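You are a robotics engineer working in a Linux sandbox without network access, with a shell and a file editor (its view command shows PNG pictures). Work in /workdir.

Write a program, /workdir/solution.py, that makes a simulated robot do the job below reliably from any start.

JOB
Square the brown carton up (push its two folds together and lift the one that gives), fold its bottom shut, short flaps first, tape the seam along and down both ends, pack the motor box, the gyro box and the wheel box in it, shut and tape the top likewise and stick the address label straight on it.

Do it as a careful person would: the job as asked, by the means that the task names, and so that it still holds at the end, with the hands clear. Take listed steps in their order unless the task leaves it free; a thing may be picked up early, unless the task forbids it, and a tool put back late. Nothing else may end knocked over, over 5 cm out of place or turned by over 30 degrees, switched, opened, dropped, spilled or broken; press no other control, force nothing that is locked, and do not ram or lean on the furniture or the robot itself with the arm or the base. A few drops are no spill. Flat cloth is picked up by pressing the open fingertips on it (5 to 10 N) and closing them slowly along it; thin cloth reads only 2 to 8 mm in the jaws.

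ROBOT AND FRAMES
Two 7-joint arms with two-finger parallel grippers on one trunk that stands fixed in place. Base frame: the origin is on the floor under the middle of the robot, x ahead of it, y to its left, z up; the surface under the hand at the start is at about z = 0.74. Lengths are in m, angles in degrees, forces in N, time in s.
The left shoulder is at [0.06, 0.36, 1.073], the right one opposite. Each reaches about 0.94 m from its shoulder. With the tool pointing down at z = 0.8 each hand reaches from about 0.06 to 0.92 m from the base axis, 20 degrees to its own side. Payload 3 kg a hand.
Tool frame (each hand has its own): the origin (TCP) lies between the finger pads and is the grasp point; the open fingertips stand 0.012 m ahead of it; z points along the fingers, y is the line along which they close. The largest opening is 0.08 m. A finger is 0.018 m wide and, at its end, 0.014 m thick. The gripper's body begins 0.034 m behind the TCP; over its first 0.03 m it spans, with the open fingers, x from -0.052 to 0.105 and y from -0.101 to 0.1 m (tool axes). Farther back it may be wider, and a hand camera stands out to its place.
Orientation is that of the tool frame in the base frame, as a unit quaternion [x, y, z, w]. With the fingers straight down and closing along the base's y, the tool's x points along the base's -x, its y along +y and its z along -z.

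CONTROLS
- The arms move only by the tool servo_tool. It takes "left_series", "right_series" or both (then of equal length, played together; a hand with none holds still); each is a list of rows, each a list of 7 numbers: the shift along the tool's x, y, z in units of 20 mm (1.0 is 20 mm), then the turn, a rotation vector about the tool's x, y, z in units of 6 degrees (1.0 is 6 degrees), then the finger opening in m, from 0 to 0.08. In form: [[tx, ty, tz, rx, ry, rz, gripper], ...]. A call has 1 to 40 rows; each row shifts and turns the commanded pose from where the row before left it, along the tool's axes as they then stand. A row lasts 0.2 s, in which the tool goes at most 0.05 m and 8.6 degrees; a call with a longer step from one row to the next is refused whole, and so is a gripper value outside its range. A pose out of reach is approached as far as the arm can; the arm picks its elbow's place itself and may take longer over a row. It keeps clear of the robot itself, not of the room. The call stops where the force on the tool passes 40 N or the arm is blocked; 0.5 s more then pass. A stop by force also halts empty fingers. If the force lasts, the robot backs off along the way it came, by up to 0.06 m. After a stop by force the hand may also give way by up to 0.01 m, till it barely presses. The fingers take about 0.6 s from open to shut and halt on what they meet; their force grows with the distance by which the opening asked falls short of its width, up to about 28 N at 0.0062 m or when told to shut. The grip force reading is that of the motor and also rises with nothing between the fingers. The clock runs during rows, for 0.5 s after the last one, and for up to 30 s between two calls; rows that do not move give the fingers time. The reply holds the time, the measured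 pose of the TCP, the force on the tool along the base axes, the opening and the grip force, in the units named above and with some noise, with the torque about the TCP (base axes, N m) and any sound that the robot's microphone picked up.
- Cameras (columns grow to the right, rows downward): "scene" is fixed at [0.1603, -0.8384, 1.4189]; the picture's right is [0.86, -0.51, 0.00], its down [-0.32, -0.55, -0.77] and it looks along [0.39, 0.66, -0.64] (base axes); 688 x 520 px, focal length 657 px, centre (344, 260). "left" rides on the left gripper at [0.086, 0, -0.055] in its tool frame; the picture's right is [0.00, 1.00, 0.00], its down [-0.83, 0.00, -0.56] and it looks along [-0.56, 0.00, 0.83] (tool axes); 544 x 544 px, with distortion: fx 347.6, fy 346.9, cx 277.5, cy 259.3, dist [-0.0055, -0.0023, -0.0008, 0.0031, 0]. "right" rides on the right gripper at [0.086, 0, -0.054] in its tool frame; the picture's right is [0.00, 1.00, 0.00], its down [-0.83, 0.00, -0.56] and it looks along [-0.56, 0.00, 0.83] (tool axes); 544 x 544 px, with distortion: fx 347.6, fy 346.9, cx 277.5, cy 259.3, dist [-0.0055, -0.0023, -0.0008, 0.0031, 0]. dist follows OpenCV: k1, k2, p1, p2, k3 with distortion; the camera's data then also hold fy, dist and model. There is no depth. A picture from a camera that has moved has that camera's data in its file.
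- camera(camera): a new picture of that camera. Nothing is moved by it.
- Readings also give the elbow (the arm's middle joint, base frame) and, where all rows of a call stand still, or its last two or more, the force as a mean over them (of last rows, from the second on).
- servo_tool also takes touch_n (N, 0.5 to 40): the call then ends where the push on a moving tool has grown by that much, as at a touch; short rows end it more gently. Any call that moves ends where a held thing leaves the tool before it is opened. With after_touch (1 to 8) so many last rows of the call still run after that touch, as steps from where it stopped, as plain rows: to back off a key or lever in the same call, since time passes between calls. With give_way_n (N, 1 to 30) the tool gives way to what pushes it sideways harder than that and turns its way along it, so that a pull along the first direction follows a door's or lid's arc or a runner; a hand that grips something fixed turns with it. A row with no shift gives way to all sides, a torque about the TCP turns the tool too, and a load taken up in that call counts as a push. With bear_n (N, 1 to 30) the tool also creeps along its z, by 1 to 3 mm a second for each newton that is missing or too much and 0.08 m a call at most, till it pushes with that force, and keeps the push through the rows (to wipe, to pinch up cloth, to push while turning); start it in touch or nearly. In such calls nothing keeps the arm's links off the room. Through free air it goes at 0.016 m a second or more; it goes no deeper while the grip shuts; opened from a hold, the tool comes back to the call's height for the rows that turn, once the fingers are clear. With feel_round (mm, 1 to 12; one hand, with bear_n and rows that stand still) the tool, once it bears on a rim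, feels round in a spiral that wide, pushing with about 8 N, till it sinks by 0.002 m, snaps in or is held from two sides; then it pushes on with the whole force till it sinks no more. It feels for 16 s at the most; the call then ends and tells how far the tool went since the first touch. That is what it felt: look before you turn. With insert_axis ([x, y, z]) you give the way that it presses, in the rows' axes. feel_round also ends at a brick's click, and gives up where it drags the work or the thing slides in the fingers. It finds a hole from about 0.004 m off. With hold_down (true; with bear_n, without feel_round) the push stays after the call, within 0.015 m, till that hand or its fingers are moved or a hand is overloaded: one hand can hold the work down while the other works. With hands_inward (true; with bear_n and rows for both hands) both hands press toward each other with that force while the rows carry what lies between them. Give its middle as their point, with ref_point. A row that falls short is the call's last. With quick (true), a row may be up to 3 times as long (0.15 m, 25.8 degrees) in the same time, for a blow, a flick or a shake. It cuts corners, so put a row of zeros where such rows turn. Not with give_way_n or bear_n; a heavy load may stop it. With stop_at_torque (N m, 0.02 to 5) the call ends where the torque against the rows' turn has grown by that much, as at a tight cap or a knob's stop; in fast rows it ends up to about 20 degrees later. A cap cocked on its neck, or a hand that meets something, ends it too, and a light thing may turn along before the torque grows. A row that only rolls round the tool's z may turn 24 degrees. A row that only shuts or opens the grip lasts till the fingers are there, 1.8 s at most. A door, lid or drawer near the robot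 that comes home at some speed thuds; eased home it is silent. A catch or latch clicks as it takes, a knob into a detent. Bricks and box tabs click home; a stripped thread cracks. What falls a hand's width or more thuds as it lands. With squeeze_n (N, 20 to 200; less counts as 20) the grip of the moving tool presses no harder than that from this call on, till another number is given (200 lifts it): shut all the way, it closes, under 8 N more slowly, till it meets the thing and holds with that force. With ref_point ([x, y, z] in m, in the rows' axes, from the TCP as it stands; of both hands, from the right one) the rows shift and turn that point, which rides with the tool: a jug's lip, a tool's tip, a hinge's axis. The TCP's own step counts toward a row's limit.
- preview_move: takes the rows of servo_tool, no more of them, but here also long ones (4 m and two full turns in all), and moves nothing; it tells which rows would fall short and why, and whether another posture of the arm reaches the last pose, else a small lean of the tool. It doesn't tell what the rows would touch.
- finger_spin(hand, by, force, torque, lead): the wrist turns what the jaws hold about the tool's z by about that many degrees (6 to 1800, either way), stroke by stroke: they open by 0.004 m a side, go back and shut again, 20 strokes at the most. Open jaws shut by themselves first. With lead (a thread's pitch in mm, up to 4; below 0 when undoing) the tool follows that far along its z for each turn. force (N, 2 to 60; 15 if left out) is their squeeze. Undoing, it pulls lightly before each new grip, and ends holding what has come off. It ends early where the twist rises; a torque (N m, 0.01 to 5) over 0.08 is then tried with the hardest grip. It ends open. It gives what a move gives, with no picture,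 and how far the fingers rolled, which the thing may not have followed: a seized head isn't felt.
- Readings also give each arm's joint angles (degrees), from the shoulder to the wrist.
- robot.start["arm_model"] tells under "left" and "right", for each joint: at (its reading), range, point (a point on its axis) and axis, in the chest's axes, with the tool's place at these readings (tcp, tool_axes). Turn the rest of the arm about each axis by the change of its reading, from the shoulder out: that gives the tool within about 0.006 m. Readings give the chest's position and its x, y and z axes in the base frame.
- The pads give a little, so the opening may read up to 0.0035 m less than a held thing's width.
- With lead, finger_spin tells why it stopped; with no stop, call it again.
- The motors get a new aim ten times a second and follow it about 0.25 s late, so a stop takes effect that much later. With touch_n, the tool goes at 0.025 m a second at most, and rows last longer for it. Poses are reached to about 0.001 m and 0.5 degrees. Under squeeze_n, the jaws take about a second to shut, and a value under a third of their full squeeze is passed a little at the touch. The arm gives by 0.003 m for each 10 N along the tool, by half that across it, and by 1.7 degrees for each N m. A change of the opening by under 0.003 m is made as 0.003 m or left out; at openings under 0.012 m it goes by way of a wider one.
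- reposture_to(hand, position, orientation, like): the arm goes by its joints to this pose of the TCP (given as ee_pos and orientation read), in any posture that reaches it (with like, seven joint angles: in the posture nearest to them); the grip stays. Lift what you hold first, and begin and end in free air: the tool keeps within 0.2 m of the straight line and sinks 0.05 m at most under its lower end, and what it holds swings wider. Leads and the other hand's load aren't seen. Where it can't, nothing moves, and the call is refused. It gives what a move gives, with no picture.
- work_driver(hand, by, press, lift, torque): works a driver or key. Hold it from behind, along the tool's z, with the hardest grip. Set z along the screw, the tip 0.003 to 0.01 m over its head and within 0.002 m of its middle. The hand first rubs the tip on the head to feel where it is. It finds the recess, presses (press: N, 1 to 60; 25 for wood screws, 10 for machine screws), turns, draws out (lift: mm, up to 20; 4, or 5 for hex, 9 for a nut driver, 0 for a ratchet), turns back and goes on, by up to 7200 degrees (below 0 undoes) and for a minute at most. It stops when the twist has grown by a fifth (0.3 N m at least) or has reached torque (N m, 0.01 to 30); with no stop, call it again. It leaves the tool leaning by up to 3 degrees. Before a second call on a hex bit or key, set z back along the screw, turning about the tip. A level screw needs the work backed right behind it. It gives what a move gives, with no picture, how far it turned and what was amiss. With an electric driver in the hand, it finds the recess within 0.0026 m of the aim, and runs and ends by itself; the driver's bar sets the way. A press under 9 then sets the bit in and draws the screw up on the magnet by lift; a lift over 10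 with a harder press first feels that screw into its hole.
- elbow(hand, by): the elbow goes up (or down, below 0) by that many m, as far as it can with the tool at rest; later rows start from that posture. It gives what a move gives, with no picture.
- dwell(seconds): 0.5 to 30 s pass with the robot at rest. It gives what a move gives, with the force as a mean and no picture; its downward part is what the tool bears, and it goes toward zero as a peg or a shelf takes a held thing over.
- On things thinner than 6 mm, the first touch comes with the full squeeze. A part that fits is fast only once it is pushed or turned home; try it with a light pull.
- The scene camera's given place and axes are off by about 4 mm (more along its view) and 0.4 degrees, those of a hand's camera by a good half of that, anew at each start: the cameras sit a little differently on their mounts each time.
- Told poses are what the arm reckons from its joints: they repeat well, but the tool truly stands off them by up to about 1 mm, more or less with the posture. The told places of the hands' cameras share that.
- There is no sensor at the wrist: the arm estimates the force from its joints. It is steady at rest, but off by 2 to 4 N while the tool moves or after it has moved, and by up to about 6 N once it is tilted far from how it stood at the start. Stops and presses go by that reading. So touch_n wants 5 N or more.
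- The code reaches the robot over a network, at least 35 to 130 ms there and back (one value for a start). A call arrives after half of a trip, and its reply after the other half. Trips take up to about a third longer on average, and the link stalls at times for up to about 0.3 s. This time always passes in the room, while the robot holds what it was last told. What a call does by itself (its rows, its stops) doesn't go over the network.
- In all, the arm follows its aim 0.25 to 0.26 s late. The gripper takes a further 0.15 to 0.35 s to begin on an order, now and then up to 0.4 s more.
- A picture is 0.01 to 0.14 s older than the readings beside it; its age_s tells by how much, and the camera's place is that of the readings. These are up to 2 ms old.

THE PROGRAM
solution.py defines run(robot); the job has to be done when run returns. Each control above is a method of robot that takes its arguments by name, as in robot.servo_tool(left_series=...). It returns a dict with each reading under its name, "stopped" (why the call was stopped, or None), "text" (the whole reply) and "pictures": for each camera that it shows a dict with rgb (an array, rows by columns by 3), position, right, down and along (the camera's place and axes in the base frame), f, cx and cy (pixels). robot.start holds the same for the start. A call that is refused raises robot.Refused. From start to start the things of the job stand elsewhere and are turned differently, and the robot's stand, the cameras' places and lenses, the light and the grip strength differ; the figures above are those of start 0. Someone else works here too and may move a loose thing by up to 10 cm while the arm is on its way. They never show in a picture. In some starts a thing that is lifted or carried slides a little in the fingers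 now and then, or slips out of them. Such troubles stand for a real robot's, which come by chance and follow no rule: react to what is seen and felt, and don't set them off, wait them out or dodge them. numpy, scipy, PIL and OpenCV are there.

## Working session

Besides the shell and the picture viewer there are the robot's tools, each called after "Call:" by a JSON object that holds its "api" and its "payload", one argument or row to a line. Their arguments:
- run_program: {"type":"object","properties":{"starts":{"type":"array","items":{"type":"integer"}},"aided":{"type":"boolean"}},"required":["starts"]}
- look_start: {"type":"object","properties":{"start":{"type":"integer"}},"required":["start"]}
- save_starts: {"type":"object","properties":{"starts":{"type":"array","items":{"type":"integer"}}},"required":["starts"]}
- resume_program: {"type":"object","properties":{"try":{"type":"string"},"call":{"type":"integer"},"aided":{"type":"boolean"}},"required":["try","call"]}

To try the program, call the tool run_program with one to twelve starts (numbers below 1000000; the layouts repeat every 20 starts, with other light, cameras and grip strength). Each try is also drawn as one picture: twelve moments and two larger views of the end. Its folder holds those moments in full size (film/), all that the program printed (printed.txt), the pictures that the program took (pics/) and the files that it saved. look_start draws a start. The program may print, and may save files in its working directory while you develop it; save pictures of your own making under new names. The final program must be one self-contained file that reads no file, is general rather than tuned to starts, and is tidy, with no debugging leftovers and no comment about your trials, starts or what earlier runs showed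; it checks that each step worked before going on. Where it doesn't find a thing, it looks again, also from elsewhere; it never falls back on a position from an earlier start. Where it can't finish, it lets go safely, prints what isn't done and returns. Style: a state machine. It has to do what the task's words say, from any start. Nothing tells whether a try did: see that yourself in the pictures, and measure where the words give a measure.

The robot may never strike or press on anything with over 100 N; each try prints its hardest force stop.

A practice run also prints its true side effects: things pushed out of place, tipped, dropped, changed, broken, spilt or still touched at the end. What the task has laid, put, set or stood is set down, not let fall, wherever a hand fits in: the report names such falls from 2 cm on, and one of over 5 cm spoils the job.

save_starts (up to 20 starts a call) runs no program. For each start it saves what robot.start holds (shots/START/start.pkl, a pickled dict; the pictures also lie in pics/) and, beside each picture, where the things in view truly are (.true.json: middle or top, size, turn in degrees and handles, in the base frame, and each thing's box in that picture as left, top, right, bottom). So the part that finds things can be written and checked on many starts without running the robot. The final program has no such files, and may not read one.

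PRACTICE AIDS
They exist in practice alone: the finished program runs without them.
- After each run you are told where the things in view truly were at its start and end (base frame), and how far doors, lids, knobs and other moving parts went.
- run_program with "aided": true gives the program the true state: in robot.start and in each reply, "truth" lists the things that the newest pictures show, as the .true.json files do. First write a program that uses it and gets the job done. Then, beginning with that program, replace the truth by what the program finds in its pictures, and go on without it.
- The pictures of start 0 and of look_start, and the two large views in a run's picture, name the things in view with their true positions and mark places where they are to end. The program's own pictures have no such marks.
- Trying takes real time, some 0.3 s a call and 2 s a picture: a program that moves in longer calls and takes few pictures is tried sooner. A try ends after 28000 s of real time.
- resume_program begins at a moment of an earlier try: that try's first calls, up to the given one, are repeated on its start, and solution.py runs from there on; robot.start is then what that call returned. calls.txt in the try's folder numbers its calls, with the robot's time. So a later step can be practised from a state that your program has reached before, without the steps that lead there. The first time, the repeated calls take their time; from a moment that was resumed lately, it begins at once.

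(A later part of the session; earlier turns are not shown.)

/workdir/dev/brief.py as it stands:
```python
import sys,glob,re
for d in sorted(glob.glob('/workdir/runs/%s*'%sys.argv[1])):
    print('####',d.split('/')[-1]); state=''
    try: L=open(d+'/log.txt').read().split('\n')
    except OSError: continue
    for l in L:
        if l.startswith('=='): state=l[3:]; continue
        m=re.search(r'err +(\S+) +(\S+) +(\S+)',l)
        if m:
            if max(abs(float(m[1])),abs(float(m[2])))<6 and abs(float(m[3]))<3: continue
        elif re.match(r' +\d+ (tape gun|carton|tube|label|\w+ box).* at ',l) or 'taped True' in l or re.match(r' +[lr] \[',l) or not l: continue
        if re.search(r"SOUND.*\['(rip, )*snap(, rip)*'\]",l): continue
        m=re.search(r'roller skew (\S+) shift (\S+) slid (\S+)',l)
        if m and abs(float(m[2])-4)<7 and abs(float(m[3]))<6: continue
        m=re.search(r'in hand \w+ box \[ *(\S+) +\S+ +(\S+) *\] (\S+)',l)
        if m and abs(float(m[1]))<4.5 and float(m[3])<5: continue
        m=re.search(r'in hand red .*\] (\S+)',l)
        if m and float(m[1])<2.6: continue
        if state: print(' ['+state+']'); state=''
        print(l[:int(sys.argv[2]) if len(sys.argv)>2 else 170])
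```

Call:
{"api": "run_program", "payload": {
  "starts": [63,64,65,66,67,68,69,70,80,81],
  "aided": true
}}

```text
start 63: the program ran to its end; ended at 607 s after 324 calls; force stops 5, the hardest at 54 N; side effects: none; picture: runs/100_start63/film.png
truly, at the start (base frame, m): motor box middle [0.349, -0.014, 0.758], turned 5.0 degrees; brown carton inside top [0.376, -0.184, 0.811], turned -111.0 degrees; gyro box middle [0.351, 0.104, 0.753], turned -38.0 degrees; wheel box middle [0.46, 0.068, 0.755], turned 69.0 degrees; address label middle [0.558, -0.007, 0.815], turned -116.0 degrees; red tape gun middle [0.437, -0.499, 0.769], turned -7.0 degrees; brown carton back top flap middle [0.438, -0.352, 0.75], turned to 0.0 degrees (shut 90.0, open 0.0); brown carton right top flap middle [0.425, -0.376, 0.744], turned to -0.0 degrees (shut 90.0, open 0.0); label feeder middle [0.592, -0.024, 0.777], turned -116.0 degrees; carton leaflet middle [0.802, -0.236, 0.873], turned -85.0 degrees; brown carton front top flap middle [0.486, -0.225, 0.742], turned to 0.0 degrees (shut 90.0, open 0.0); brown carton left top flap middle [0.492, -0.198, 0.748], turned to 0.0 degrees (shut 90.0, open 0.0); brown carton back wall middle [0.364, -0.324, 0.75], turned to 178.0 degrees (shut 90.0, open 0.0); brown carton right wall middle [0.354, -0.35, 0.744], turned to 2.0 degrees (shut 90.0, open 0.0); brown carton left wall middle [0.422, -0.172, 0.748], turned to 2.0 degrees (shut 90.0, open 0.0); yellow video plug middle [0.747, 0.402, 0.746], turned -90.0 degrees
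truly, at the end (base frame, m): brown carton middle [0.519, -0.162, 0.853], turned -162.0 degrees; motor box middle [0.349, -0.014, 0.758], turned 5.0 degrees; brown carton inside top [0.541, -0.228, 0.892], turned -162.0 degrees; gyro box middle [0.351, 0.104, 0.753], turned -38.0 degrees; wheel box middle [0.46, 0.069, 0.755], turned 89.0 degrees; address label middle [0.558, -0.007, 0.815], turned -116.0 degrees; brown carton right bottom flap middle [0.479, -0.25, 0.892], turned to 92.9 degrees (shut 90.0, open 0.0); brown carton back bottom flap middle [0.546, -0.263, 0.897], turned to 90.4 degrees (shut 90.0, open 0.0); brown carton back wall middle [0.557, -0.296, 0.853], turned to 92.9 degrees (shut 90.0, open 0.0); new propeller middle [0.449, -0.66, 0.765], turned 0.0 degrees; red tape gun middle [0.522, -0.396, 0.769], turned -45.0 degrees; brown carton right wall middle [0.446, -0.26, 0.853], turned to 87.1 degrees (shut 90.0, open 0.0); brown carton front bottom flap middle [0.53, -0.195, 0.897], turned to 90.3 degrees (shut 90.0, open 0.0); brown carton back top flap middle [0.557, -0.296, 0.774], turned to -0.7 degrees (shut 90.0, open 0.0); brown carton right top flap middle [0.447, -0.259, 0.778], turned to 1.2 degrees (shut 90.0, open 0.0); thick washer middle [0.354, -0.752, 0.751], turned 90.0 degrees
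truly, parts that move: brown carton back top flap turns from 90 (shut) to 0 (open) degrees: 0 at the start, -0.7 to 2.6 on the way, -0.7 at the end; brown carton right top flap turns from 90 (shut) to 0 (open) degrees: -0 at the start, -0 to 1.3 on the way, 1.2 at the end; brown carton front top flap turns from 90 (shut) to 0 (open) degrees: 0 at the start, -0.8 to 1.6 on the way, 1.1 at the end; brown carton left top flap turns from 90 (shut) to 0 (open) degrees: 0 at the start, 0 to 0 on the way, 0 at the end; brown carton back wall turns from 90 (shut) to 0 (open) degrees: 178 at the start, 54.9 to 178 on the way, 92.9 at the end; brown carton right wall turns from 90 (shut) to 0 (open) degrees: 2 at the start, 2 to 125.1 on the way, 87.1 at the end; brown carton left wall turns from 90 (shut) to 0 (open) degrees: 2 at the start, 2 to 125.1 on the way, 87.1 at the end; brown carton back bottom flap turns from 90 (shut) to 0 (open) degrees: 0 at the start, -1.6 to 90.5 on the way, 90.4 at the end

start 64: the program ran to its end; ended at 160 s after 133 calls; force stops 2, the hardest at 40 N; side effects: none; picture: runs/100_start64/film.png
truly, at the start (base frame, m): brown carton middle [0.567, -0.225, 0.742], turned 3.0 degrees; brown carton inside top [0.569, -0.263, 0.811], turned 3.0 degrees; gyro box middle [0.774, 0.15, 0.753], turned 80.0 degrees; wheel box middle [0.549, -0.043, 0.755], turned -82.0 degrees; address label middle [0.743, 0.023, 0.815], turned -113.0 degrees; brown carton left bottom flap middle [0.543, -0.301, 0.748], turned to 0.0 degrees (shut 90.0, open 0.0); red tape gun middle [0.668, -0.449, 0.769], turned 16.0 degrees; brown carton front bottom flap middle [0.571, -0.304, 0.742], turned to 0.0 degrees (shut 90.0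, open 0.0); brown carton back bottom flap middle [0.706, -0.297, 0.75], turned to 0.0 degrees (shut 90.0, open 0.0); brown carton left wall middle [0.539, -0.226, 0.748], turned to 2.0 degrees (shut 90.0, open 0.0); brown carton back wall middle [0.702, -0.218, 0.75], turned to 178.0 degrees (shut 90.0, open 0.0); brown carton left top flap middle [0.535, -0.151, 0.748], turned to 0.0 degrees (shut 90.0, open 0.0); brown carton front top flap middle [0.563, -0.146, 0.742], turned to 0.0 degrees (shut 90.0, open 0.0); new propeller middle [0.599, -0.61, 0.765], turned 0.0 degrees; brown carton back top flap middle [0.697, -0.139, 0.75], turned to 0.0 degrees (shut 90.0, open 0.0); brown carton right top flap middle [0.725, -0.141, 0.744], turned to -0.0 degrees (shut 90.0, open 0.0)
truly, at the end (base frame, m): brown carton middle [0.647, -0.079, 0.853], turned -96.0 degrees; motor box middle [0.533, 0.113, 0.758], turned 100.0 degrees; gyro box middle [0.774, 0.15, 0.753], turned 80.0 degrees; wheel box middle [0.627, 0.061, 0.755], turned -68.0 degrees; address label middle [0.743, 0.023, 0.815], turned -113.0 degrees; brown carton left top flap middle [0.59, -0.003, 0.928], turned to 1.2 degrees (shut 90.0, open 0.0); new propeller middle [0.599, -0.61, 0.765], turned 0.0 degrees; brown carton left wall middle [0.589, -0.003, 0.853], turned to 67.0 degrees (shut 90.0, open 0.0); thick washer middle [0.504, -0.702, 0.751], turned 90.0 degrees; brown carton right top flap middle [0.572, -0.195, 0.928], turned to 1.2 degrees (shut 90.0, open 0.0); brown carton back top flap middle [0.514, -0.119, 0.932], turned to -0.2 degrees (shut 90.0, open 0.0); knurled nut middle [0.504, -0.754, 0.753], turned 90.0 degrees; red tape gun middle [0.668, -0.449, 0.769], turned 16.0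 degrees; brown carton front top flap middle [0.647, -0.079, 0.932], turned to -0.3 degrees (shut 90.0, open 0.0); brown carton left bottom flap middle [0.59, -0.003, 0.778], turned to 0.8 degrees (shut 90.0, open 0.0); brown carton right wall middle [0.572, -0.195, 0.853], turned to 67.0 degrees (shut 90.0, open 0.0)
truly, parts that move: brown carton left bottom flap turns from 90 (shut) to 0 (open) degrees: 0 at the start, 0 to 0.8 on the way, 0.8 at the end; brown carton front bottom flap turns from 90 (shut) to 0 (open) degrees: 0 at the start, 0 to 0.3 on the way, 0.3 at the end; brown carton back bottom flap turns from 90 (shut) to 0 (open) degrees: 0 at the start, 0 to 1.3 on the way, 1.3 at the end; brown carton left wall turns from 90 (shut) to 0 (open) degrees: 2 at the start, 2 to 67 on the way, 67 at the end; brown carton back wall turns from 90 (shut) to 0 (open) degrees: 178 at the start, 113 to 178 on the way, 113 at the end; brown carton left top flap turns from 90 (shut) to 0 (open) degrees: 0 at the start, 0 to 1.2 on the way, 1.2 at the end; brown carton front top flap turns from 90 (shut) to 0 (open) degrees: 0 at the start, -0.3 to 0.1 on the way, -0.3 at the end; brown carton back top flap turns from 90 (shut) to 0 (open) degrees: 0 at the start, -0.2 to 0 on the way, -0.2 at the end

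start 65: the program ran to its end; ended at 1012 s after 465 calls; force stops 0; side effects: none; picture: runs/100_start65/film.png
truly, at the start (base frame, m): brown carton middle [0.524, -0.072, 0.742], turned -90.0 degrees; motor box middle [0.421, 0.07, 0.758], turned 76.0 degrees; brown carton inside top [0.485, -0.072, 0.811], turned -90.0 degrees; gyro box middle [0.385, 0.201, 0.753], turned 51.0 degrees; wheel box middle [0.554, 0.21, 0.755], turned -134.0 degrees; address label middle [0.647, 0.13, 0.815], turned -90.0 degrees; brown carton back wall middle [0.524, -0.207, 0.75], turned to 178.0 degrees (shut 90.0, open 0.0); brown carton back bottom flap middle [0.445, -0.207, 0.75], turned to 0.0 degrees (shut 90.0, open 0.0); brown carton right wall middle [0.524, -0.235, 0.744], turned to 2.0 degrees (shut 90.0, open 0.0); label feeder middle [0.685, 0.13, 0.777], turned -90.0 degrees; brown carton right bottom flap middle [0.449, -0.235, 0.744], turned to -0.0 degrees (shut 90.0, open 0.0); brown carton back top flap middle [0.603, -0.207, 0.75], turned to 0.0 degrees (shut 90.0, open 0.0); brown carton right top flap middle [0.599, -0.235, 0.744], turned to -0.0 degrees (shut 90.0, open 0.0); brown carton front bottom flap middle [0.445, -0.072, 0.742], turned to 0.0 degrees (shut 90.0, open 0.0); brown carton left wall middle [0.524, -0.045, 0.748], turned to 2.0 degrees (shut 90.0, open 0.0); brown carton left bottom flap middle [0.449, -0.045, 0.748], turned to 0.0 degrees (shut 90.0, open 0.0)
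truly, at the end (base frame, m): brown carton middle [0.509, -0.069, 0.786], turned 15.0 degrees; address label middle [0.513, -0.103, 0.833], turned -74.0 degrees; new propeller middle [0.549, -0.56, 0.765], turned 0.0 degrees; red tape gun middle [0.549, -0.423, 0.769], turned 3.0 degrees; thick washer middle [0.454, -0.652, 0.751], turned 90.0 degrees; knurled nut middle [0.454, -0.704, 0.753], turned 90.0 degrees; spinner cone middle [0.454, -0.764, 0.771], turned 90.0 degrees; brown carton front top flap middle [0.518, -0.103, 0.831], turned to 90.2 degrees (shut 90.0, open 0.0); brown carton back top flap middle [0.54, -0.169, 0.831], turned to 89.9 degrees (shut 90.0, open 0.0); brown carton back wall middle [0.549, -0.202, 0.786], turned to 91.5 degrees (shut 90.0, open 0.0); brown carton left top flap middle [0.469, -0.151, 0.827], turned to 89.9 degrees (shut 90.0, open 0.0)
truly, parts that move: brown carton back wall turns from 90 (shut) to 0 (open) degrees: 178 at the start, 51.8 to 178 on the way, 91.5 at the end; brown carton back bottom flap turns from 90 (shut) to 0 (open) degrees: 0 at the start, -1.6 to 90.5 on the way, 90 at the end; brown carton right wall turns from 90 (shut) to 0 (open) degrees: 2 at the start, 2 to 128.2 on the way, 88.5 at the end; brown carton right bottom flap turns from 90 (shut) to 0 (open) degrees: -0 at the start, -0 to 155.9 on the way, 89.7 at the end; brown carton back top flap turns from 90 (shut) to 0 (open) degrees: 0 at the start, -87.7 to 90.4 on the way, 89.9 at the end; brown carton right top flap turns from 90 (shut) to 0 (open) degrees: -0 at the start, -0 to 101.3 on the way, 89.9 at the end; brown carton front bottom flap turns from 90 (shut) to 0 (open) degrees: 0 at the start, -1.1 to 90.5 on the way, 90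 at the end; brown carton left wall turns from 90 (shut) to 0 (open) degrees: 2 at the start, 2 to 128.2 on the way, 88.5 at the end

start 66: the program ran to its end; ended at 1021 s after 464 calls; force stops 0; side effects: none; picture: runs/100_start66/film.png
truly, at the start (base frame, m): brown carton middle [0.498, -0.112, 0.742], turned -95.0 degrees; motor box middle [0.377, 0.095, 0.758], turned -157.0 degrees; brown carton inside top [0.46, -0.108, 0.811], turned -95.0 degrees; gyro box middle [0.496, 0.084, 0.753], turned 31.0 degrees; wheel box middle [0.512, 0.195, 0.755], turned -133.0 degrees; address label middle [0.63, 0.109, 0.815], turned -59.0 degrees; brown carton back top flap middle [0.564, -0.253, 0.75], turned to 0.0 degrees (shut 90.0, open 0.0); brown carton back wall middle [0.486, -0.246, 0.75], turned to 178.0 degrees (shut 90.0, open 0.0); brown carton front top flap middle [0.577, -0.119, 0.742], turned to 0.0 degrees (shut 90.0, open 0.0); brown carton back bottom flap middle [0.407, -0.238, 0.75], turned to 0.0 degrees (shut 90.0, open 0.0); brown carton left top flap middle [0.576, -0.091, 0.748], turned to 0.0 degrees (shut 90.0, open 0.0); red tape gun middle [0.59, -0.449, 0.769], turned -9.0 degrees; brown carton left wall middle [0.501, -0.084, 0.748], turned to 2.0 degrees (shut 90.0, open 0.0); label feeder middle [0.663, 0.128, 0.777], turned -59.0 degrees; brown carton front bottom flap middle [0.42, -0.104, 0.742], turned to 0.0 degrees (shut 90.0, open 0.0); brown carton left bottom flap middle [0.426, -0.077, 0.748], turned to 0.0 degrees (shut 90.0, open 0.0)
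truly, at the end (base frame, m): brown carton middle [0.508, -0.093, 0.786], turned 16.0 degrees; address label middle [0.516, -0.13, 0.833], turned -73.0 degrees; new propeller middle [0.499, -0.56, 0.765], turned 0.0 degrees; thick washer middle [0.404, -0.652, 0.751], turned 90.0 degrees; red tape gun middle [0.603, -0.449, 0.769], turned -8.0 degrees; knurled nut middle [0.404, -0.704, 0.753], turned 90.0 degrees; label feeder middle [0.663, 0.128, 0.777], turned -59.0 degrees; spinner cone middle [0.404, -0.764, 0.771], turned 90.0 degrees; brown carton back top flap middle [0.54, -0.193, 0.831], turned to 89.9 degrees (shut 90.0, open 0.0); brown carton left top flap middle [0.469, -0.176, 0.827], turned to 89.8 degrees (shut 90.0, open 0.0); brown carton back wall middle [0.55, -0.226, 0.786], turned to 91.5 degrees (shut 90.0, open 0.0); brown carton left wall middle [0.436, -0.186, 0.786], turned to 88.5 degrees (shut 90.0, open 0.0); brown carton front top flap middle [0.517, -0.126, 0.831], turned to 90.2 degrees (shut 90.0, open 0.0)
truly, parts that move: brown carton back top flap turns from 90 (shut) to 0 (open) degrees: 0 at the start, -87.1 to 90.4 on the way, 89.9 at the end; brown carton back wall turns from 90 (shut) to 0 (open) degrees: 178 at the start, 52.2 to 178 on the way, 91.5 at the end; brown carton front top flap turns from 90 (shut) to 0 (open) degrees: 0 at the start, -86.5 to 90.4 on the way, 90.2 at the end; brown carton back bottom flap turns from 90 (shut) to 0 (open) degrees: 0 at the start, -1.5 to 90.5 on the way, 90 at the end; brown carton left top flap turns from 90 (shut) to 0 (open) degrees: 0 at the start, 0 to 103.8 on the way, 89.8 at the end; brown carton left wall turns from 90 (shut) to 0 (open) degrees: 2 at the start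, 2 to 127.8 on the way, 88.5 at the end; brown carton front bottom flap turns from 90 (shut) to 0 (open) degrees: 0 at the start, -1.2 to 90.4 on the way, 90 at the end; brown carton left bottom flap turns from 90 (shut) to 0 (open) degrees: 0 at the start, 0 to 148.5 on the way, 89.7 at the end

start 67: the program ran to its end; ended at 978 s after 460 calls; force stops 0; side effects: none; picture: runs/100_start67/film.png
truly, at the start (base frame, m): brown carton middle [0.477, -0.15, 0.742], turned -34.0 degrees; motor box middle [0.399, 0.09, 0.758], turned -112.0 degrees; brown carton inside top [0.456, -0.182, 0.811], turned -34.0 degrees; gyro box middle [0.395, 0.19, 0.753], turned -49.0 degrees; wheel box middle [0.516, 0.189, 0.755], turned 9.0 degrees; address label middle [0.607, 0.17, 0.815], turned -90.0 degrees; brown carton back bottom flap middle [0.546, -0.29, 0.75], turned to 0.0 degrees (shut 90.0, open 0.0); brown carton front bottom flap middle [0.434, -0.216, 0.742], turned to 0.0 degrees (shut 90.0, open 0.0); brown carton left bottom flap middle [0.413, -0.197, 0.748], turned to 0.0 degrees (shut 90.0, open 0.0); label feeder middle [0.645, 0.17, 0.777], turned -90.0 degrees; brown carton right bottom flap middle [0.571, -0.302, 0.744], turned to -0.0 degrees (shut 90.0, open 0.0); red tape gun middle [0.508, -0.439, 0.769], turned 9.0 degrees; brown carton back wall middle [0.59, -0.224, 0.75], turned to 178.0 degrees (shut 90.0, open 0.0); brown carton left wall middle [0.454, -0.134, 0.748], turned to 2.0 degrees (shut 90.0, open 0.0); brown carton back top flap middle [0.633, -0.158, 0.75], turned to 0.0 degrees (shut 90.0, open 0.0); brown carton left top flap middle [0.496, -0.072, 0.748], turned to 0.0 degrees (shut 90.0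, open 0.0)
truly, at the end (base frame, m): brown carton middle [0.517, -0.07, 0.786], turned 18.0 degrees; address label middle [0.527, -0.103, 0.833], turned -72.0 degrees; new propeller middle [0.499, -0.56, 0.765], turned 0.0 degrees; red tape gun middle [0.502, -0.441, 0.769], turned 9.0 degrees; thick washer middle [0.404, -0.652, 0.751], turned 90.0 degrees; label feeder middle [0.645, 0.17, 0.777], turned -90.0 degrees; knurled nut middle [0.404, -0.704, 0.753], turned 90.0 degrees; spinner cone middle [0.404, -0.764, 0.771], turned 90.0 degrees; brown carton front top flap middle [0.527, -0.103, 0.831], turned to 90.2 degrees (shut 90.0, open 0.0); brown carton back top flap middle [0.552, -0.169, 0.831], turned to 89.9 degrees (shut 90.0, open 0.0); brown carton left top flap middle [0.48, -0.154, 0.827], turned to 89.8 degrees (shut 90.0, open 0.0)
truly, parts that move: brown carton back bottom flap turns from 90 (shut) to 0 (open) degrees: 0 at the start, -1.6 to 90.5 on the way, 90 at the end; brown carton front bottom flap turns from 90 (shut) to 0 (open) degrees: 0 at the start, -1.3 to 90.4 on the way, 90 at the end; brown carton left bottom flap turns from 90 (shut) to 0 (open) degrees: 0 at the start, 0 to 149.5 on the way, 89.7 at the end; brown carton right bottom flap turns from 90 (shut) to 0 (open) degrees: -0 at the start, -0 to 159 on the way, 89.7 at the end; brown carton back wall turns from 90 (shut) to 0 (open) degrees: 178 at the start, 52.1 to 178 on the way, 91.5 at the end; brown carton left wall turns from 90 (shut) to 0 (open) degrees: 2 at the start, 2 to 127.9 on the way, 88.5 at the end; brown carton back top flap turns from 90 (shut) to 0 (open) degrees: 0 at the start, -85.5 to 90.4 on the way, 89.9 at the end; brown carton left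 top flap turns from 90 (shut) to 0 (open) degrees: 0 at the start, 0 to 103.8 on the way, 89.8 at the end

start 68: the program ran to its end; ended at 796 s after 412 calls; force stops 0; side effects: none; picture: runs/100_start68/film.png
truly, at the start (base frame, m): brown carton middle [0.568, -0.171, 0.742], turned -94.0 degrees; motor box middle [0.57, -0.021, 0.758], turned -176.0 degrees; brown carton inside top [0.529, -0.168, 0.811], turned -94.0 degrees; gyro box middle [0.449, 0.087, 0.753], turned -58.0 degrees; wheel box middle [0.548, 0.074, 0.755], turned 148.0 degrees; address label middle [0.68, 0.056, 0.815], turned -82.0 degrees; label feeder middle [0.717, 0.061, 0.777], turned -82.0 degrees; brown carton back wall middle [0.557, -0.305, 0.75], turned to 178.0 degrees (shut 90.0, open 0.0); brown carton back bottom flap middle [0.479, -0.299, 0.75], turned to 0.0 degrees (shut 90.0, open 0.0); brown carton back top flap middle [0.636, -0.311, 0.75], turned to 0.0 degrees (shut 90.0, open 0.0); brown carton left wall middle [0.57, -0.143, 0.748], turned to 2.0 degrees (shut 90.0, open 0.0); brown carton front bottom flap middle [0.489, -0.165, 0.742], turned to 0.0 degrees (shut 90.0, open 0.0); brown carton left bottom flap middle [0.495, -0.137, 0.748], turned to 0.0 degrees (shut 90.0, open 0.0); brown carton front top flap middle [0.647, -0.177, 0.742], turned to 0.0 degrees (shut 90.0, open 0.0); brown carton left top flap middle [0.645, -0.149, 0.748], turned to 0.0 degrees (shut 90.0, open 0.0); red tape gun middle [0.587, -0.509, 0.769], turned 13.0 degrees
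truly, at the end (base frame, m): brown carton middle [0.542, -0.142, 0.786], turned 11.0 degrees; address label middle [0.68, 0.056, 0.815], turned -82.0 degrees; new propeller middle [0.549, -0.66, 0.765], turned 0.0 degrees; brown carton back top flap middle [0.567, -0.251, 0.852], turned to 52.1 degrees (shut 90.0, open 0.0); brown carton left top flap middle [0.496, -0.222, 0.828], turned to 87.8 degrees (shut 90.0, open 0.0); brown carton back wall middle [0.573, -0.278, 0.786], turned to 91.4 degrees (shut 90.0, open 0.0); thick washer middle [0.454, -0.752, 0.751], turned 90.0 degrees; brown carton left wall middle [0.462, -0.229, 0.786], turned to 88.6 degrees (shut 90.0, open 0.0); red tape gun middle [0.704, -0.384, 0.767], turned -73.0 degrees; brown carton front top flap middle [0.548, -0.169, 0.852], turned to 52.3 degrees (shut 90.0, open 0.0); knurled nut middle [0.454, -0.804, 0.753], turned 90.0 degrees; brown carton right top flap middle [0.619, -0.198, 0.828], turned to 87.8 degrees (shut 90.0, open 0.0); label feeder middle [0.717, 0.061, 0.777], turned -82.0 degrees
truly, parts that move: brown carton back wall turns from 90 (shut) to 0 (open) degrees: 178 at the start, 49 to 178 on the way, 91.4 at the end; brown carton back bottom flap turns from 90 (shut) to 0 (open) degrees: 0 at the start, -1.6 to 90.4 on the way, 90.1 at the end; brown carton back top flap turns from 90 (shut) to 0 (open) degrees: 0 at the start, -84.3 to 90.4 on the way, 52.1 at the end; brown carton left wall turns from 90 (shut) to 0 (open) degrees: 2 at the start, 2 to 131.1 on the way, 88.6 at the end; brown carton front bottom flap turns from 90 (shut) to 0 (open) degrees: 0 at the start, -1.3 to 90.5 on the way, 90 at the end; brown carton left bottom flap turns from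 90 (shut) to 0 (open) degrees: 0 at the start, 0 to 156 on the way, 89.8 at the end; brown carton front top flap turns from 90 (shut) to 0 (open) degrees: 0 at the start, -86.4 to 90.4 on the way, 52.3 at the end; brown carton left top flap turns from 90 (shut) to 0 (open) degrees: 0 at the start, 0 to 103.8 on the way, 87.8 at the end

start 69: the program ran to its end; ended at 1015 s after 490 calls; force stops 1, the hardest at 40 N; side effects: parcel wheels broken; picture: runs/100_start69/film.png
truly, at the start (base frame, m): motor box middle [0.33, 0.179, 0.758], turned -30.0 degrees; brown carton inside top [0.353, -0.067, 0.811], turned -82.0 degrees; gyro box middle [0.378, 0.26, 0.753], turned 170.0 degrees; wheel box middle [0.455, 0.127, 0.755], turned 27.0 degrees; address label middle [0.579, 0.188, 0.815], turned -115.0 degrees; brown carton back top flap middle [0.487, -0.185, 0.75], turned to 0.0 degrees (shut 90.0, open 0.0); brown carton right top flap middle [0.487, -0.213, 0.744], turned to -0.0 degrees (shut 90.0, open 0.0); brown carton front top flap middle [0.469, -0.051, 0.742], turned to 0.0 degrees (shut 90.0, open 0.0); brown carton left top flap middle [0.462, -0.024, 0.748], turned to 0.0 degrees (shut 90.0, open 0.0); brown carton back wall middle [0.409, -0.195, 0.75], turned to 178.0 degrees (shut 90.0, open 0.0); brown carton right wall middle [0.412, -0.223, 0.744], turned to 2.0 degrees (shut 90.0, open 0.0); label feeder middle [0.613, 0.172, 0.777], turned -115.0 degrees; red tape gun middle [0.54, -0.335, 0.769], turned 1.0 degrees; carton leaflet middle [0.809, -0.068, 0.873], turned -90.0 degrees; brown carton left wall middle [0.387, -0.034, 0.748], turned to 2.0 degrees (shut 90.0, open 0.0); brown carton back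 bottom flap middle [0.33, -0.206, 0.75], turned to 0.0 degrees (shut 90.0, open 0.0)
truly, at the end (base frame, m): brown carton middle [0.472, 0.014, 0.786], turned 24.0 degrees; address label middle [0.487, -0.016, 0.833], turned -66.0 degrees; new propeller middle [0.449, -0.51, 0.765], turned 0.0 degrees; thick washer middle [0.354, -0.602, 0.751], turned 90.0 degrees; label feeder middle [0.613, 0.171, 0.777], turned -115.0 degrees; brown carton front top flap middle [0.485, -0.018, 0.831], turned to 90.2 degrees (shut 90.0, open 0.0); knurled nut middle [0.354, -0.654, 0.753], turned 90.0 degrees; spinner cone middle [0.354, -0.714, 0.771], turned 90.0 degrees; red tape gun middle [0.527, -0.332, 0.769], turned 2.0 degrees; brown carton right top flap middle [0.559, -0.025, 0.827], turned to 89.9 degrees (shut 90.0, open 0.0); brown carton left top flap middle [0.443, -0.073, 0.827], turned to 89.9 degrees (shut 90.0, open 0.0); brown carton back top flap middle [0.517, -0.08, 0.831], turned to 89.9 degrees (shut 90.0, open 0.0); brown carton right wall middle [0.59, -0.01, 0.786], turned to 88.4 degrees (shut 90.0, open 0.0); broken propeller middle [0.671, -0.673, 0.745], turned -82.0 degrees; brown carton left wall middle [0.412, -0.088, 0.786], turned to 88.4 degrees (shut 90.0, open 0.0)
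truly, parts that move: brown carton back top flap turns from 90 (shut) to 0 (open) degrees: 0 at the start, -85.1 to 90.4 on the way, 89.9 at the end; brown carton right top flap turns from 90 (shut) to 0 (open) degrees: -0 at the start, -0 to 98.4 on the way, 89.9 at the end; brown carton front top flap turns from 90 (shut) to 0 (open) degrees: 0 at the start, -84.2 to 90.4 on the way, 90.2 at the end; brown carton left top flap turns from 90 (shut) to 0 (open) degrees: 0 at the start, 0 to 103.8 on the way, 89.9 at the end; brown carton back wall turns from 90 (shut) to 0 (open) degrees: 178 at the start, 50 to 178 on the way, 91.6 at the end; brown carton right wall turns from 90 (shut) to 0 (open) degrees: 2 at the start, 2 to 130 on the way, 88.4 at the end; brown carton left wall turns from 90 (shut) to 0 (open) degrees: 2 at the start, 2 to 130 on the way, 88.4 at the end; brown carton back bottom flap turns from 90 (shut) to 0 (open) degrees: 0 at the start, -1.6 to 90.4 on the way, 90 at the end

start 70: the program ran to its end; ended at 1089 s after 499 calls; force stops 0; side effects: none; picture: runs/100_start70/film.png
truly, at the start (base frame, m): brown carton middle [0.54, -0.151, 0.742], turned -100.0 degrees; motor box middle [0.33, -0.038, 0.758], turned 9.0 degrees; brown carton inside top [0.502, -0.144, 0.811], turned -100.0 degrees; gyro box middle [0.334, 0.056, 0.753], turned 173.0 degrees; wheel box middle [0.422, 0.136, 0.755], turned -86.0 degrees; address label middle [0.576, 0.076, 0.815], turned -78.0 degrees; label feeder middle [0.613, 0.084, 0.777], turned -78.0 degrees; carton leaflet middle [0.779, -0.232, 0.873], turned -90.0 degrees; brown carton back top flap middle [0.594, -0.298, 0.75], turned to 0.0 degrees (shut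 90.0, open 0.0); brown carton back wall middle [0.516, -0.284, 0.75], turned to 178.0 degrees (shut 90.0, open 0.0); brown carton right wall middle [0.511, -0.311, 0.744], turned to 2.0 degrees (shut 90.0, open 0.0); red tape gun middle [0.491, -0.454, 0.769], turned 12.0 degrees; brown carton front top flap middle [0.618, -0.165, 0.742], turned to 0.0 degrees (shut 90.0, open 0.0); brown carton back bottom flap middle [0.438, -0.27, 0.75], turned to 0.0 degrees (shut 90.0, open 0.0); brown carton left top flap middle [0.619, -0.137, 0.748], turned to 0.0 degrees (shut 90.0, open 0.0); brown carton right bottom flap middle [0.437, -0.297, 0.744], turned to -0.0 degrees (shut 90.0, open 0.0)
truly, at the end (base frame, m): brown carton middle [0.466, -0.055, 0.786], turned 23.0 degrees; address label middle [0.476, -0.092, 0.833], turned -66.0 degrees; new propeller middle [0.449, -0.61, 0.765], turned 0.0 degrees; red tape gun middle [0.485, -0.452, 0.769], turned 13.0 degrees; label feeder middle [0.613, 0.084, 0.777], turned -78.0 degrees; thick washer middle [0.354, -0.702, 0.751], turned 90.0 degrees; knurled nut middle [0.354, -0.754, 0.753], turned 90.0 degrees; brown carton front top flap middle [0.479, -0.087, 0.831], turned to 90.2 degrees (shut 90.0, open 0.0); brown carton right top flap middle [0.552, -0.095, 0.827], turned to 89.9 degrees (shut 90.0, open 0.0); spinner cone middle [0.354, -0.814, 0.771], turned 90.0 degrees
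truly, parts that move: brown carton back top flap turns from 90 (shut) to 0 (open) degrees: 0 at the start, -88.6 to 90.4 on the way, 89.8 at the end; brown carton back wall turns from 90 (shut) to 0 (open) degrees: 178 at the start, 50.4 to 178 on the way, 91.5 at the end; brown carton right wall turns from 90 (shut) to 0 (open) degrees: 2 at the start, 2 to 129.6 on the way, 88.5 at the end; brown carton front top flap turns from 90 (shut) to 0 (open) degrees: 0 at the start, -89.3 to 90.4 on the way, 90.2 at the end; brown carton back bottom flap turns from 90 (shut) to 0 (open) degrees: 0 at the start, -1.6 to 90.5 on the way, 90 at the end; brown carton left top flap turns from 90 (shut) to 0 (open) degrees: 0 at the start, 0 to 103.8 on the way, 89.9 at the end; brown carton right bottom flap turns from 90 (shut) to 0 (open) degrees: -0 at the start, -0 to 156.9 on the way, 89.7 at the end; brown carton left bottom flap turns from 90 (shut) to 0 (open) degrees: 0 at the start, 0 to 153.7 on the way, 89.7 at the end

start 80: the program ran to its end; ended at 1033 s after 496 calls; force stops 1, the hardest at 40 N; side effects: none; picture: runs/100_start80/film.png
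truly, at the start (base frame, m): brown carton middle [0.479, -0.247, 0.742], turned -110.0 degrees; motor box middle [0.318, -0.075, 0.758], turned 129.0 degrees; brown carton inside top [0.443, -0.234, 0.811], turned -110.0 degrees; gyro box middle [0.344, 0.023, 0.753], turned 149.0 degrees; wheel box middle [0.497, -0.043, 0.755], turned 80.0 degrees; address label middle [0.575, -0.051, 0.815], turned -88.0 degrees; label feeder middle [0.613, -0.05, 0.777], turned -88.0 degrees; red tape gun middle [0.544, -0.535, 0.769], turned -4.0 degrees; brown carton back top flap middle [0.507, -0.401, 0.75], turned to 0.0 degrees (shut 90.0, open 0.0); brown carton back wall middle [0.432, -0.374, 0.75], turned to 178.0 degrees (shut 90.0, open 0.0); brown carton left wall middle [0.488, -0.221, 0.748], turned to 2.0 degrees (shut 90.0, open 0.0); brown carton left bottom flap middle [0.418, -0.195, 0.748], turned to 0.0 degrees (shut 90.0, open 0.0); brown carton left top flap middle [0.559, -0.247, 0.748], turned to 0.0 degrees (shut 90.0, open 0.0); brown carton back bottom flap middle [0.358, -0.347, 0.75], turned to 0.0 degrees (shut 90.0, open 0.0); brown carton front bottom flap middle [0.404, -0.22, 0.742], turned to 0.0 degrees (shut 90.0, open 0.0); brown carton front top flap middle [0.553, -0.274, 0.742], turned to 0.0 degrees (shut 90.0, open 0.0)
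truly, at the end (base frame, m): brown carton middle [0.469, -0.199, 0.786], turned 26.0 degrees; address label middle [0.483, -0.232, 0.833], turned -63.0 degrees; red tape gun middle [0.535, -0.532, 0.769], turned -3.0 degrees; brown carton left top flap middle [0.445, -0.287, 0.827], turned to 89.8 degrees (shut 90.0, open 0.0); brown carton back top flap middle [0.518, -0.29, 0.831], turned to 89.9 degrees (shut 90.0, open 0.0); brown carton left wall middle [0.414, -0.303, 0.786], turned to 88.5 degrees (shut 90.0, open 0.0); brown carton back wall middle [0.533, -0.321, 0.786], turned to 91.5 degrees (shut 90.0, open 0.0); new propeller middle [0.449, -0.71, 0.765], turned 0.0 degrees; brown carton front top flap middle [0.484, -0.229, 0.831], turned to 90.2 degrees (shut 90.0, open 0.0); brown carton right top flap middle [0.557, -0.233, 0.827], turned to 89.8 degrees (shut 90.0, open 0.0); thick washer middle [0.354, -0.802, 0.751], turned 90.0 degrees; brown carton right wall middle [0.588, -0.217, 0.786], turned to 88.5 degrees (shut 90.0, open 0.0)
truly, parts that move: brown carton back top flap turns from 90 (shut) to 0 (open) degrees: 0 at the start, -84.5 to 90.4 on the way, 89.9 at the end; brown carton back wall turns from 90 (shut) to 0 (open) degrees: 178 at the start, 50.7 to 178 on the way, 91.5 at the end; brown carton left wall turns from 90 (shut) to 0 (open) degrees: 2 at the start, 2 to 129.3 on the way, 88.5 at the end; brown carton left bottom flap turns from 90 (shut) to 0 (open) degrees: 0 at the start, 0 to 156.4 on the way, 89.7 at the end; brown carton left top flap turns from 90 (shut) to 0 (open) degrees: 0 at the start, 0 to 103.7 on the way, 89.8 at the end; brown carton back bottom flap turns from 90 (shut) to 0 (open) degrees: 0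 at the start, -1.6 to 90.4 on the way, 90 at the end; brown carton front bottom flap turns from 90 (shut) to 0 (open) degrees: 0 at the start, -1.2 to 90.5 on the way, 90 at the end; brown carton front top flap turns from 90 (shut) to 0 (open) degrees: 0 at the start, -89.5 to 90.4 on the way, 90.2 at the end

start 81: the program ran to its end; ended at 450 s after 263 calls; force stops 6, the hardest at 49 N; side effects: none; picture: runs/100_start81/film.png
truly, at the start (base frame, m): brown carton middle [0.47, -0.267, 0.742], turned -1.0 degrees; motor box middle [0.328, -0.058, 0.758], turned 0.0 degrees; brown carton inside top [0.469, -0.306, 0.811], turned -1.0 degrees; gyro box middle [0.294, 0.057, 0.753], turned -123.0 degrees; wheel box middle [0.472, -0.012, 0.755], turned -122.0 degrees; address label middle [0.593, -0.069, 0.815], turned -91.0 degrees; label feeder middle [0.631, -0.069, 0.777], turned -91.0 degrees; brown carton left bottom flap middle [0.441, -0.342, 0.748], turned to 0.0 degrees (shut 90.0, open 0.0); brown carton front bottom flap middle [0.468, -0.346, 0.742], turned to 0.0 degrees (shut 90.0, open 0.0); brown carton left wall middle [0.442, -0.267, 0.748], turned to 2.0 degrees (shut 90.0, open 0.0); brown carton back bottom flap middle [0.603, -0.349, 0.75], turned to 0.0 degrees (shut 90.0, open 0.0); red tape gun middle [0.541, -0.554, 0.769], turned 10.0 degrees; brown carton back top flap middle [0.606, -0.19, 0.75], turned to 0.0 degrees (shut 90.0, open 0.0); brown carton back wall middle [0.605, -0.27, 0.75], turned to 178.0 degrees (shut 90.0, open 0.0); brown carton left top flap middle [0.443, -0.192, 0.748], turned to 0.0 degrees (shut 90.0, open 0.0); brown carton front top flap middle [0.471, -0.188, 0.742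], turned to 0.0 degrees (shut 90.0, open 0.0)
truly, at the end (base frame, m): brown carton middle [0.543, -0.198, 0.853], turned -170.0 degrees; motor box middle [0.328, -0.058, 0.758], turned 0.0 degrees; brown carton inside top [0.554, -0.266, 0.892], turned -170.0 degrees; gyro box middle [0.294, 0.057, 0.753], turned -123.0 degrees; wheel box middle [0.422, 0.019, 0.755], turned -123.0 degrees; address label middle [0.593, -0.069, 0.815], turned -91.0 degrees; brown carton back bottom flap middle [0.555, -0.31, 0.92], turned to 49.1 degrees (shut 90.0, open 0.0); brown carton right bottom flap middle [0.489, -0.279, 0.89], turned to 96.1 degrees (shut 90.0, open 0.0); brown carton back wall middle [0.559, -0.336, 0.853], turned to 92.9 degrees (shut 90.0, open 0.0); brown carton right wall middle [0.455, -0.283, 0.853], turned to 87.1 degrees (shut 90.0, open 0.0); brown carton front bottom flap middle [0.547, -0.224, 0.92], turned to 49.9 degrees (shut 90.0, open 0.0); brown carton left bottom flap middle [0.612, -0.255, 0.895], turned to 88.6 degrees (shut 90.0, open 0.0); new propeller middle [0.449, -0.71, 0.765], turned 0.0 degrees; brown carton back top flap middle [0.559, -0.336, 0.774], turned to 0.6 degrees (shut 90.0, open 0.0); brown carton right top flap middle [0.455, -0.283, 0.778], turned to -0.0 degrees (shut 90.0, open 0.0); yellow video lead middle [0.63, 0.375, 0.743]
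truly, parts that move: brown carton left bottom flap turns from 90 (shut) to 0 (open) degrees: 0 at the start, 0 to 144.7 on the way, 88.6 at the end; brown carton front bottom flap turns from 90 (shut) to 0 (open) degrees: 0 at the start, -1.3 to 90.4 on the way, 49.9 at the end; brown carton left wall turns from 90 (shut) to 0 (open) degrees: 2 at the start, 2 to 128 on the way, 87.1 at the end; brown carton back bottom flap turns from 90 (shut) to 0 (open) degrees: 0 at the start, -1.6 to 90.5 on the way, 49.1 at the end; brown carton back top flap turns from 90 (shut) to 0 (open) degrees: 0 at the start, -0.7 to 2.1 on the way, 0.6 at the end; brown carton back wall turns from 90 (shut) to 0 (open) degrees: 178 at the start, 52 to 178 on the way, 92.9 at the end; brown carton left top flap turns from 90 (shut) to 0 (open) degrees: 0 at the start, 0 to 2.2 on the way, 1.4 at the end; brown carton front top flap turns from 90 (shut) to 0 (open) degrees: 0 at the start, -0.9 to 1.1 on the way, 0.5 at the end
```

```bash
cd /workdir; sed -i "s/roller skew (\\\\S+) shift (\\\\S+) slid (\\\\S+)/roller skew (\\\\S+) slid (\\\\S+) gap (\\\\S+)/; s/if m and abs(float(m\[2\])-4)<7 and abs(float(m\[3\]))<6: continue/if m and abs(float(m[2])-3)<6 and float(m[3])<24: continue/" dev/brief.py; python3 dev/brief.py 100 200 | grep -v "^ *[0-9]* t="
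```

```text
#### 100_start63
 [place_flat call 37 t=57]
   43 carton at 0.462 -0.235 -53 err   7.8  -2.9   4.8 q0.91
 [square_up call 52 t=78]
   STOP 62 stopped in row 15 (left hand): the force on the tool passed its limit at 40 N (the readings are from after the stop); the commanded pose is now the measured one
 [tape call 207 t=432]
   roller skew 0 slid -10.4 gap 32.9
tape: the tape was not cut
 [put_gun_back call 245 t=497]
   STOP 246 stopped in row 23 (right hand): the held thing left the tool; the commanded pose is now the measured one
   SOUND 246 ['thud']
put_gun_back: a thing has slipped out of the fingers
 [check_tape call 254 t=513]
   264 taped False
   269 taped False
   274 taped False
check_tape: the tape does not hold the seam from end to end
 [take_gun call 291 t=562]
   STOP 295 stopped in row 13 (right hand): the force on the tool passed its limit at 40 N (the readings are from after the stop) (hand on the other arm); the commanded pose is now the measured one
take_gun: a move was stopped in row 13 (right hand): the force on the tool passed its limit at 40 N
 [take_gun call 299 t=575]
   STOP 303 stopped in row 13 (right hand): the force on the tool passed its limit at 40 N (the readings are from after the stop) (hand on the other arm); the commanded pose is now the measured one
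take_gun: a move was stopped in row 13 (right hand): the force on the tool passed its limit at 40 N
 [take_gun call 307 t=584]
   STOP 311 stopped in row 13 (right hand): the force on the tool passed its limit at 40 N (the readings are from after the stop); the commanded pose is now the measured one
take_gun: a move was stopped in row 13 (right hand): the force on the tool passed its limit at 40 N
 [take_gun call 315 t=593]
   STOP 319 stopped in row 13 (right hand): the force on the tool passed its limit at 54 N (the readings are from after the stop); the commanded pose is now the measured one
take_gun: a move was stopped in row 13 (right hand): the force on the tool passed its limit at 54 N
end 324 607.4 not done: ['tape the bottom', 'pack the motor box', 'pack the gyro box', 'pack the wheel box', 'fold the top shut', 'tape the top', 'stick the label on']
#### 100_start64
 [square_up call 42 t=67]
   STOP 52 stopped in row 13 (left hand): the force on the tool passed its limit at 40 N (the readings are from after the stop); the commanded pose is now the measured one
   STOP 54 stopped in row 20 (left hand): the force on the tool passed its limit at 40 N (the readings are from after the stop); the commanded pose is now the measured one
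square_up: a move was stopped in row 20 (left hand): the force on the tool passed its limit at 40 N
 [place_tube call 58 t=98]
   63 find_tube: the carton was not found q0.56
   68 find_tube: the carton was not found q0.54
   73 find_tube: the carton was not found q0.58
place_tube: the carton was not found
 [survey call 77 t=116]
   87 fit_shape: the carton was not found q0.13
survey: the carton was not found
 [survey call 91 t=128]
   101 fit_shape: the carton was not found q0.16
survey: the carton was not found
 [survey call 105 t=138]
   115 fit_shape: the carton was not found q0.13
survey: the carton was not found
 [survey call 119 t=148]
   129 fit_shape: the carton was not found q0.13
survey: the carton was not found
end 133 159.8 not done: ['square the carton up', 'fold the bottom shut', 'tape the bottom', 'pack the motor box', 'pack the gyro box', 'pack the wheel box', 'fold the top shut', 'tape the top', 'stick
#### 100_start65
 [survey call 1 t=1]
   11 gyro box at 0.386 0.202 54 err   1.8  -0.0   3.2 q0.72
 [place_flat call 27 t=42]
   33 carton at 0.531 -0.143 -86 err   2.4   7.2   3.6 q0.87
 [tape call 166 t=353]
   roller skew 2 slid 2.3 gap 24.5
 [put_gun_back call 194 t=414]
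   gun in hand [-4.  0. -1.] [-5.  0.  0.]
 [pack call 242 t=531]
   251 motor box at 0.427 0.068 77 err   0.1  -6.6   0.7 q0.71
 [tape call 371 t=807]
   roller skew 2 slid 1.5 gap 24.8
 [put_gun_back call 400 t=868]
   gun in hand [-4.  1. -1.] [-4.  1.  0.]
 [check_label call 455 t=991]
end 465 1012.3 not done: []
#### 100_start66
 [place_flat call 26 t=39]
   32 carton at 0.499 -0.183 -92 err   1.9   7.2   3.3 q0.86
 [tape call 166 t=353]
   roller skew 2 slid 8.0 gap 28.1
 [put_gun_back call 194 t=418]
   gun in hand [-13.   0.   1.] [-14.  -0.  -1.]
 [tape call 371 t=817]
   roller skew 0 slid 5.4 gap 28.9
 [put_gun_back call 399 t=879]
   gun in hand [-13.   1.  -0.] [-14.   0.  -0.]
 [check_label call 454 t=1000]
end 464 1020.6 not done: []
#### 100_start67
 [place_flat call 15 t=18]
   21 carton at 0.542 -0.193 -30 err   8.9   1.2   4.4 q0.90
 [place_flat call 26 t=34]
   32 carton at 0.540 -0.186 -35 err   9.8  -1.1   3.9 q0.90
 [tape call 367 t=778]
   roller skew 0 slid 2.0 gap 24.2
 [put_gun_back call 395 t=837]
   gun in hand [-3.  0. -1.] [-4. -0.  1.]
 [check_label call 450 t=958]
end 460 978.0 not done: []
#### 100_start68
 [place_flat call 27 t=41]
   33 carton at 0.569 -0.242 -91 err   2.0   6.2   3.3 q0.87
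 [put_gun_back call 193 t=395]
   STOP 194 stopped in row 22 (right hand): the held thing left the tool; the commanded pose is now the measured one
   SOUND 194 ['thud, thud']
put_gun_back: a thing has slipped out of the fingers
 [take_gun call 360 t=746]
   363 fit_shape: the tape gun was not found q-0.16
   366 fit_shape: the tape gun was not found q-0.11
   369 fit_shape: the tape gun was not found q-0.15
take_gun: the tape gun was not found
 [take_gun call 373 t=759]
   376 fit_shape: the tape gun was not found q-0.16
   379 fit_shape: the tape gun was not found q-0.11
   382 fit_shape: the tape gun was not found q-0.15
take_gun: the tape gun was not found
 [take_gun call 386 t=771]
   389 fit_shape: the tape gun was not found q-0.16
   392 fit_shape: the tape gun was not found q-0.11
   395 fit_shape: the tape gun was not found q-0.15
take_gun: the tape gun was not found
 [take_gun call 399 t=782]
   402 fit_shape: the tape gun was not found q-0.17
   405 fit_shape: the tape gun was not found q-0.11
   408 fit_shape: the tape gun was not found q-0.15
take_gun: the tape gun was not found
end 412 796.5 not done: ['tape the top', 'stick the label on']
#### 100_start69
 [survey call 1 t=1]
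   11 gyro box at 0.376 0.261 174 err   2.2  -0.6   4.2 q0.71
 [make_room call 14 t=16]
   STOP 20 stopped in row 4 (left hand): the force on the tool passed its limit at 40 N (the readings are from after the stop); the commanded pose is now the measured one
make_room: a move was stopped in row 4 (left hand): the force on the tool passed its limit at 40 N
 [survey call 24 t=30]
   34 gyro box at 0.375 0.260 174 err   3.0   0.2   3.6 q0.67
 [place_flat call 51 t=70]
   57 carton at 0.406 -0.123 -79 err  -6.4   5.9   3.0 q0.87
 [pack call 314 t=632]
   SOUND 329 ['crack']
   in hand wheel box [-7.1  0.   7.1] 7.2 q0.70 true [ 0.  -0.6  0.9] tilt 0
 [put_gun_back call 423 t=869]
   NOTE 430 ['left hand out of reach, approached as far as the arm can: row 4 (row 4: joint 6, 7 at its end (1 is at the shoulder); short by 0.006 m and 0.0 degrees)']
 [check_label call 480 t=995]
end 490 1015.3 not done: []
#### 100_start70
 [place_flat call 49 t=87]
   55 carton at 0.464 -0.160 -54 err   9.5  -4.4   4.6 q0.90
 [place_flat call 60 t=102]
   66 carton at 0.461 -0.155 -59 err  -0.8  -5.9   5.4 q0.90
 [put_gun_back call 225 t=475]
   gun in hand [-5.  1. -0.] [-5.  1. -0.]
 [tape call 405 t=881]
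   roller skew 0 slid 3.3 gap 24.6
 [put_gun_back call 434 t=943]
   gun in hand [-6.  0.  0.] [-7.  0. -0.]
 [check_label call 489 t=1068]
end 499 1088.8 not done: []
#### 100_start80
 [place_flat call 27 t=42]
   33 carton at 0.461 -0.312 -106 err  -1.2   5.0   3.6 q0.87
 [place_flat call 49 t=73]
   55 carton at 0.446 -0.269 -81 err  -1.3   5.1  -6.2 q0.87
 [put_gun_back call 216 t=435]
   gun in hand [-3. -1. -1.] [-3.  0.  1.]
 [put_gun_back call 424 t=890]
   gun in hand [-3. -0. -1.] [-3.  0. -1.]
 [press_label call 469 t=979]
   STOP 473 stopped in row 8 (right hand): the force on the tool passed its limit at 40 N (the readings are from after the stop); the commanded pose is now the measured one
press_label: a move was stopped in row 8 (right hand): the force on the tool passed its limit at 40 N
 [check_label call 486 t=1014]
end 496 1033.1 not done: []
#### 100_start81
 [make_room call 13 t=14]
make_room: the wheel box has moved
 [survey call 20 t=24]
   30 motor box at 0.327 -0.059 4 err  -1.2  -0.8   3.7 q0.64
 [place_flat call 34 t=42]
   40 carton at 0.545 -0.273 1 err   6.2  -4.6   2.1 q0.91
 [tape call 171 t=342]
   STOP 172 stopped in row 19 (right hand): the held thing left the tool; the commanded pose is now the measured one
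   SOUND 172 ['thud']
tape: a thing has slipped out of the fingers
 [check_tape call 179 t=354]
   189 taped False
   194 taped False
   199 taped False
check_tape: the tape does not hold the seam from end to end
 [hold_shut call 203 t=375]
hold_shut: a long flap stayed up
 [fold_long_flaps call 212 t=381]
fold_long_flaps: a short flap stayed up
 [fold_short_flaps call 221 t=387]
   STOP 231 stopped in row 23 (right hand): the force on the tool passed its limit at 49 N (the readings are from after the stop); the commanded pose is now the measured one
   STOP 232 stopped in row 3 (right hand): the force on the tool passed its limit at 45 N (the readings are from after the stop); the commanded pose is now the measured one
fold_short_flaps: a move was stopped in row 3 (right hand): the force on the tool passed its limit at 45 N
 [fold_short_flaps call 236 t=411]
   STOP 237 stopped in row 6 (left hand): the force on the tool passed its limit at 40 N (the readings are from after the stop); the commanded pose is now the measured one
fold_short_flaps: a move was stopped in row 6 (left hand): the force on the tool passed its limit at 40 N
 [fold_short_flaps call 241 t=414]
   STOP 242 stopped in row 4 (right hand): the force on the tool passed its limit at 40 N (the readings are from after the stop) (hand on the other arm); the commanded pose is now the measured one
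fold_short_flaps: a move was stopped in row 4 (right hand): the force on the tool passed its limit at 40 N
 [fold_short_flaps call 246 t=417]
   STOP 257 stopped in row 23 (right hand): the force on the tool passed its limit at 45 N (the readings are from after the stop); the commanded pose is now the measured one
   STOP 258 stopped in row 3 (right hand): the force on the tool passed its limit at 46 N (the readings are from after the stop); the commanded pose is now the measured one
fold_short_flaps: a move was stopped in row 3 (right hand): the force on the tool passed its limit at 46 N
end 263 449.9 not done: ['tape the bottom', 'pack the motor box', 'pack the gyro box', 'pack the wheel box', 'fold the top shut', 'tape the top', 'stick the label on']
```

```bash
cd /workdir; sed -n '/== pack call 314/,/== fold_short/p' runs/100_start69/log.txt; grep -n "" runs/100_start69/calls.txt | sed -n '325,335p' | cut -c1-300; grep -h "grip force" runs/100_*/log.txt; ls runs/100_start69 | head -20
```

```text
== pack call 314 t=632
   319 carton at 0.489 -0.054 24 flaps -2 -2 -49 -49 (0 -0 -48 -48) err   0.1   1.1   0.2 sh 87.1 q0.80
   324 wheel box at 0.462 0.201 20 err  -1.0  -0.7   0.6 q0.98
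   327 wheel box at 0.463 0.202 19 err  -0.2  -0.0   0.3 q0.99
   SOUND 329 ['crack']
   in hand wheel box [-7.1  0.   7.1] 7.2 q0.70 true [ 0.  -0.6  0.9] tilt 0
== fold_short_flaps call 339 t=674
325:325 651.1 s servo_tool
326:326 652.2 s dwell
327:327 652.2 s camera
328:328 654.8 s servo_tool
329:329 656.5 s servo_tool
330:330 661.6 s servo_tool
331:331 662.7 s dwell
332:332 662.8 s camera
333:333 664.6 s servo_tool
334:334 667.4 s servo_tool
335:335 669.7 s servo_tool
      r [grip force] 35.6
      r [grip force] 28.3
      r [grip force] 28.4
      r [grip force] 21.1
      r [grip force] 20.6
      r [grip force] 32.3
      r [grip force] 32.0
      r [grip force] 39.0
      r [grip force] 43.9
      r [grip force] 43.7
      r [grip force] 28.9
      r [grip force] 29.1
      r [grip force] 34.5
      r [grip force] 34.9
      r [grip force] 25.9
calls.txt
ck_001_survey.pkl
ck_014_make_room.pkl
ck_024_survey.pkl
ck_037_make_room.pkl
ck_048_make_room.pkl
ck_051_place_flat.pkl
ck_062_place_flat.pkl
ck_066_square_up.pkl
ck_087_place_tube.pkl
ck_102_place_tube.pkl
ck_108_stand_up.pkl
ck_122_turn_to_bench.pkl
ck_135_turn_to_bench.pkl
ck_141_fold_short_flaps.pkl
ck_152_fold_long_flaps.pkl
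ck_166_hold_shut.pkl
ck_179_take_gun.pkl
ck_189_tape.pkl
ck_217_put_gun_back.pkl
```

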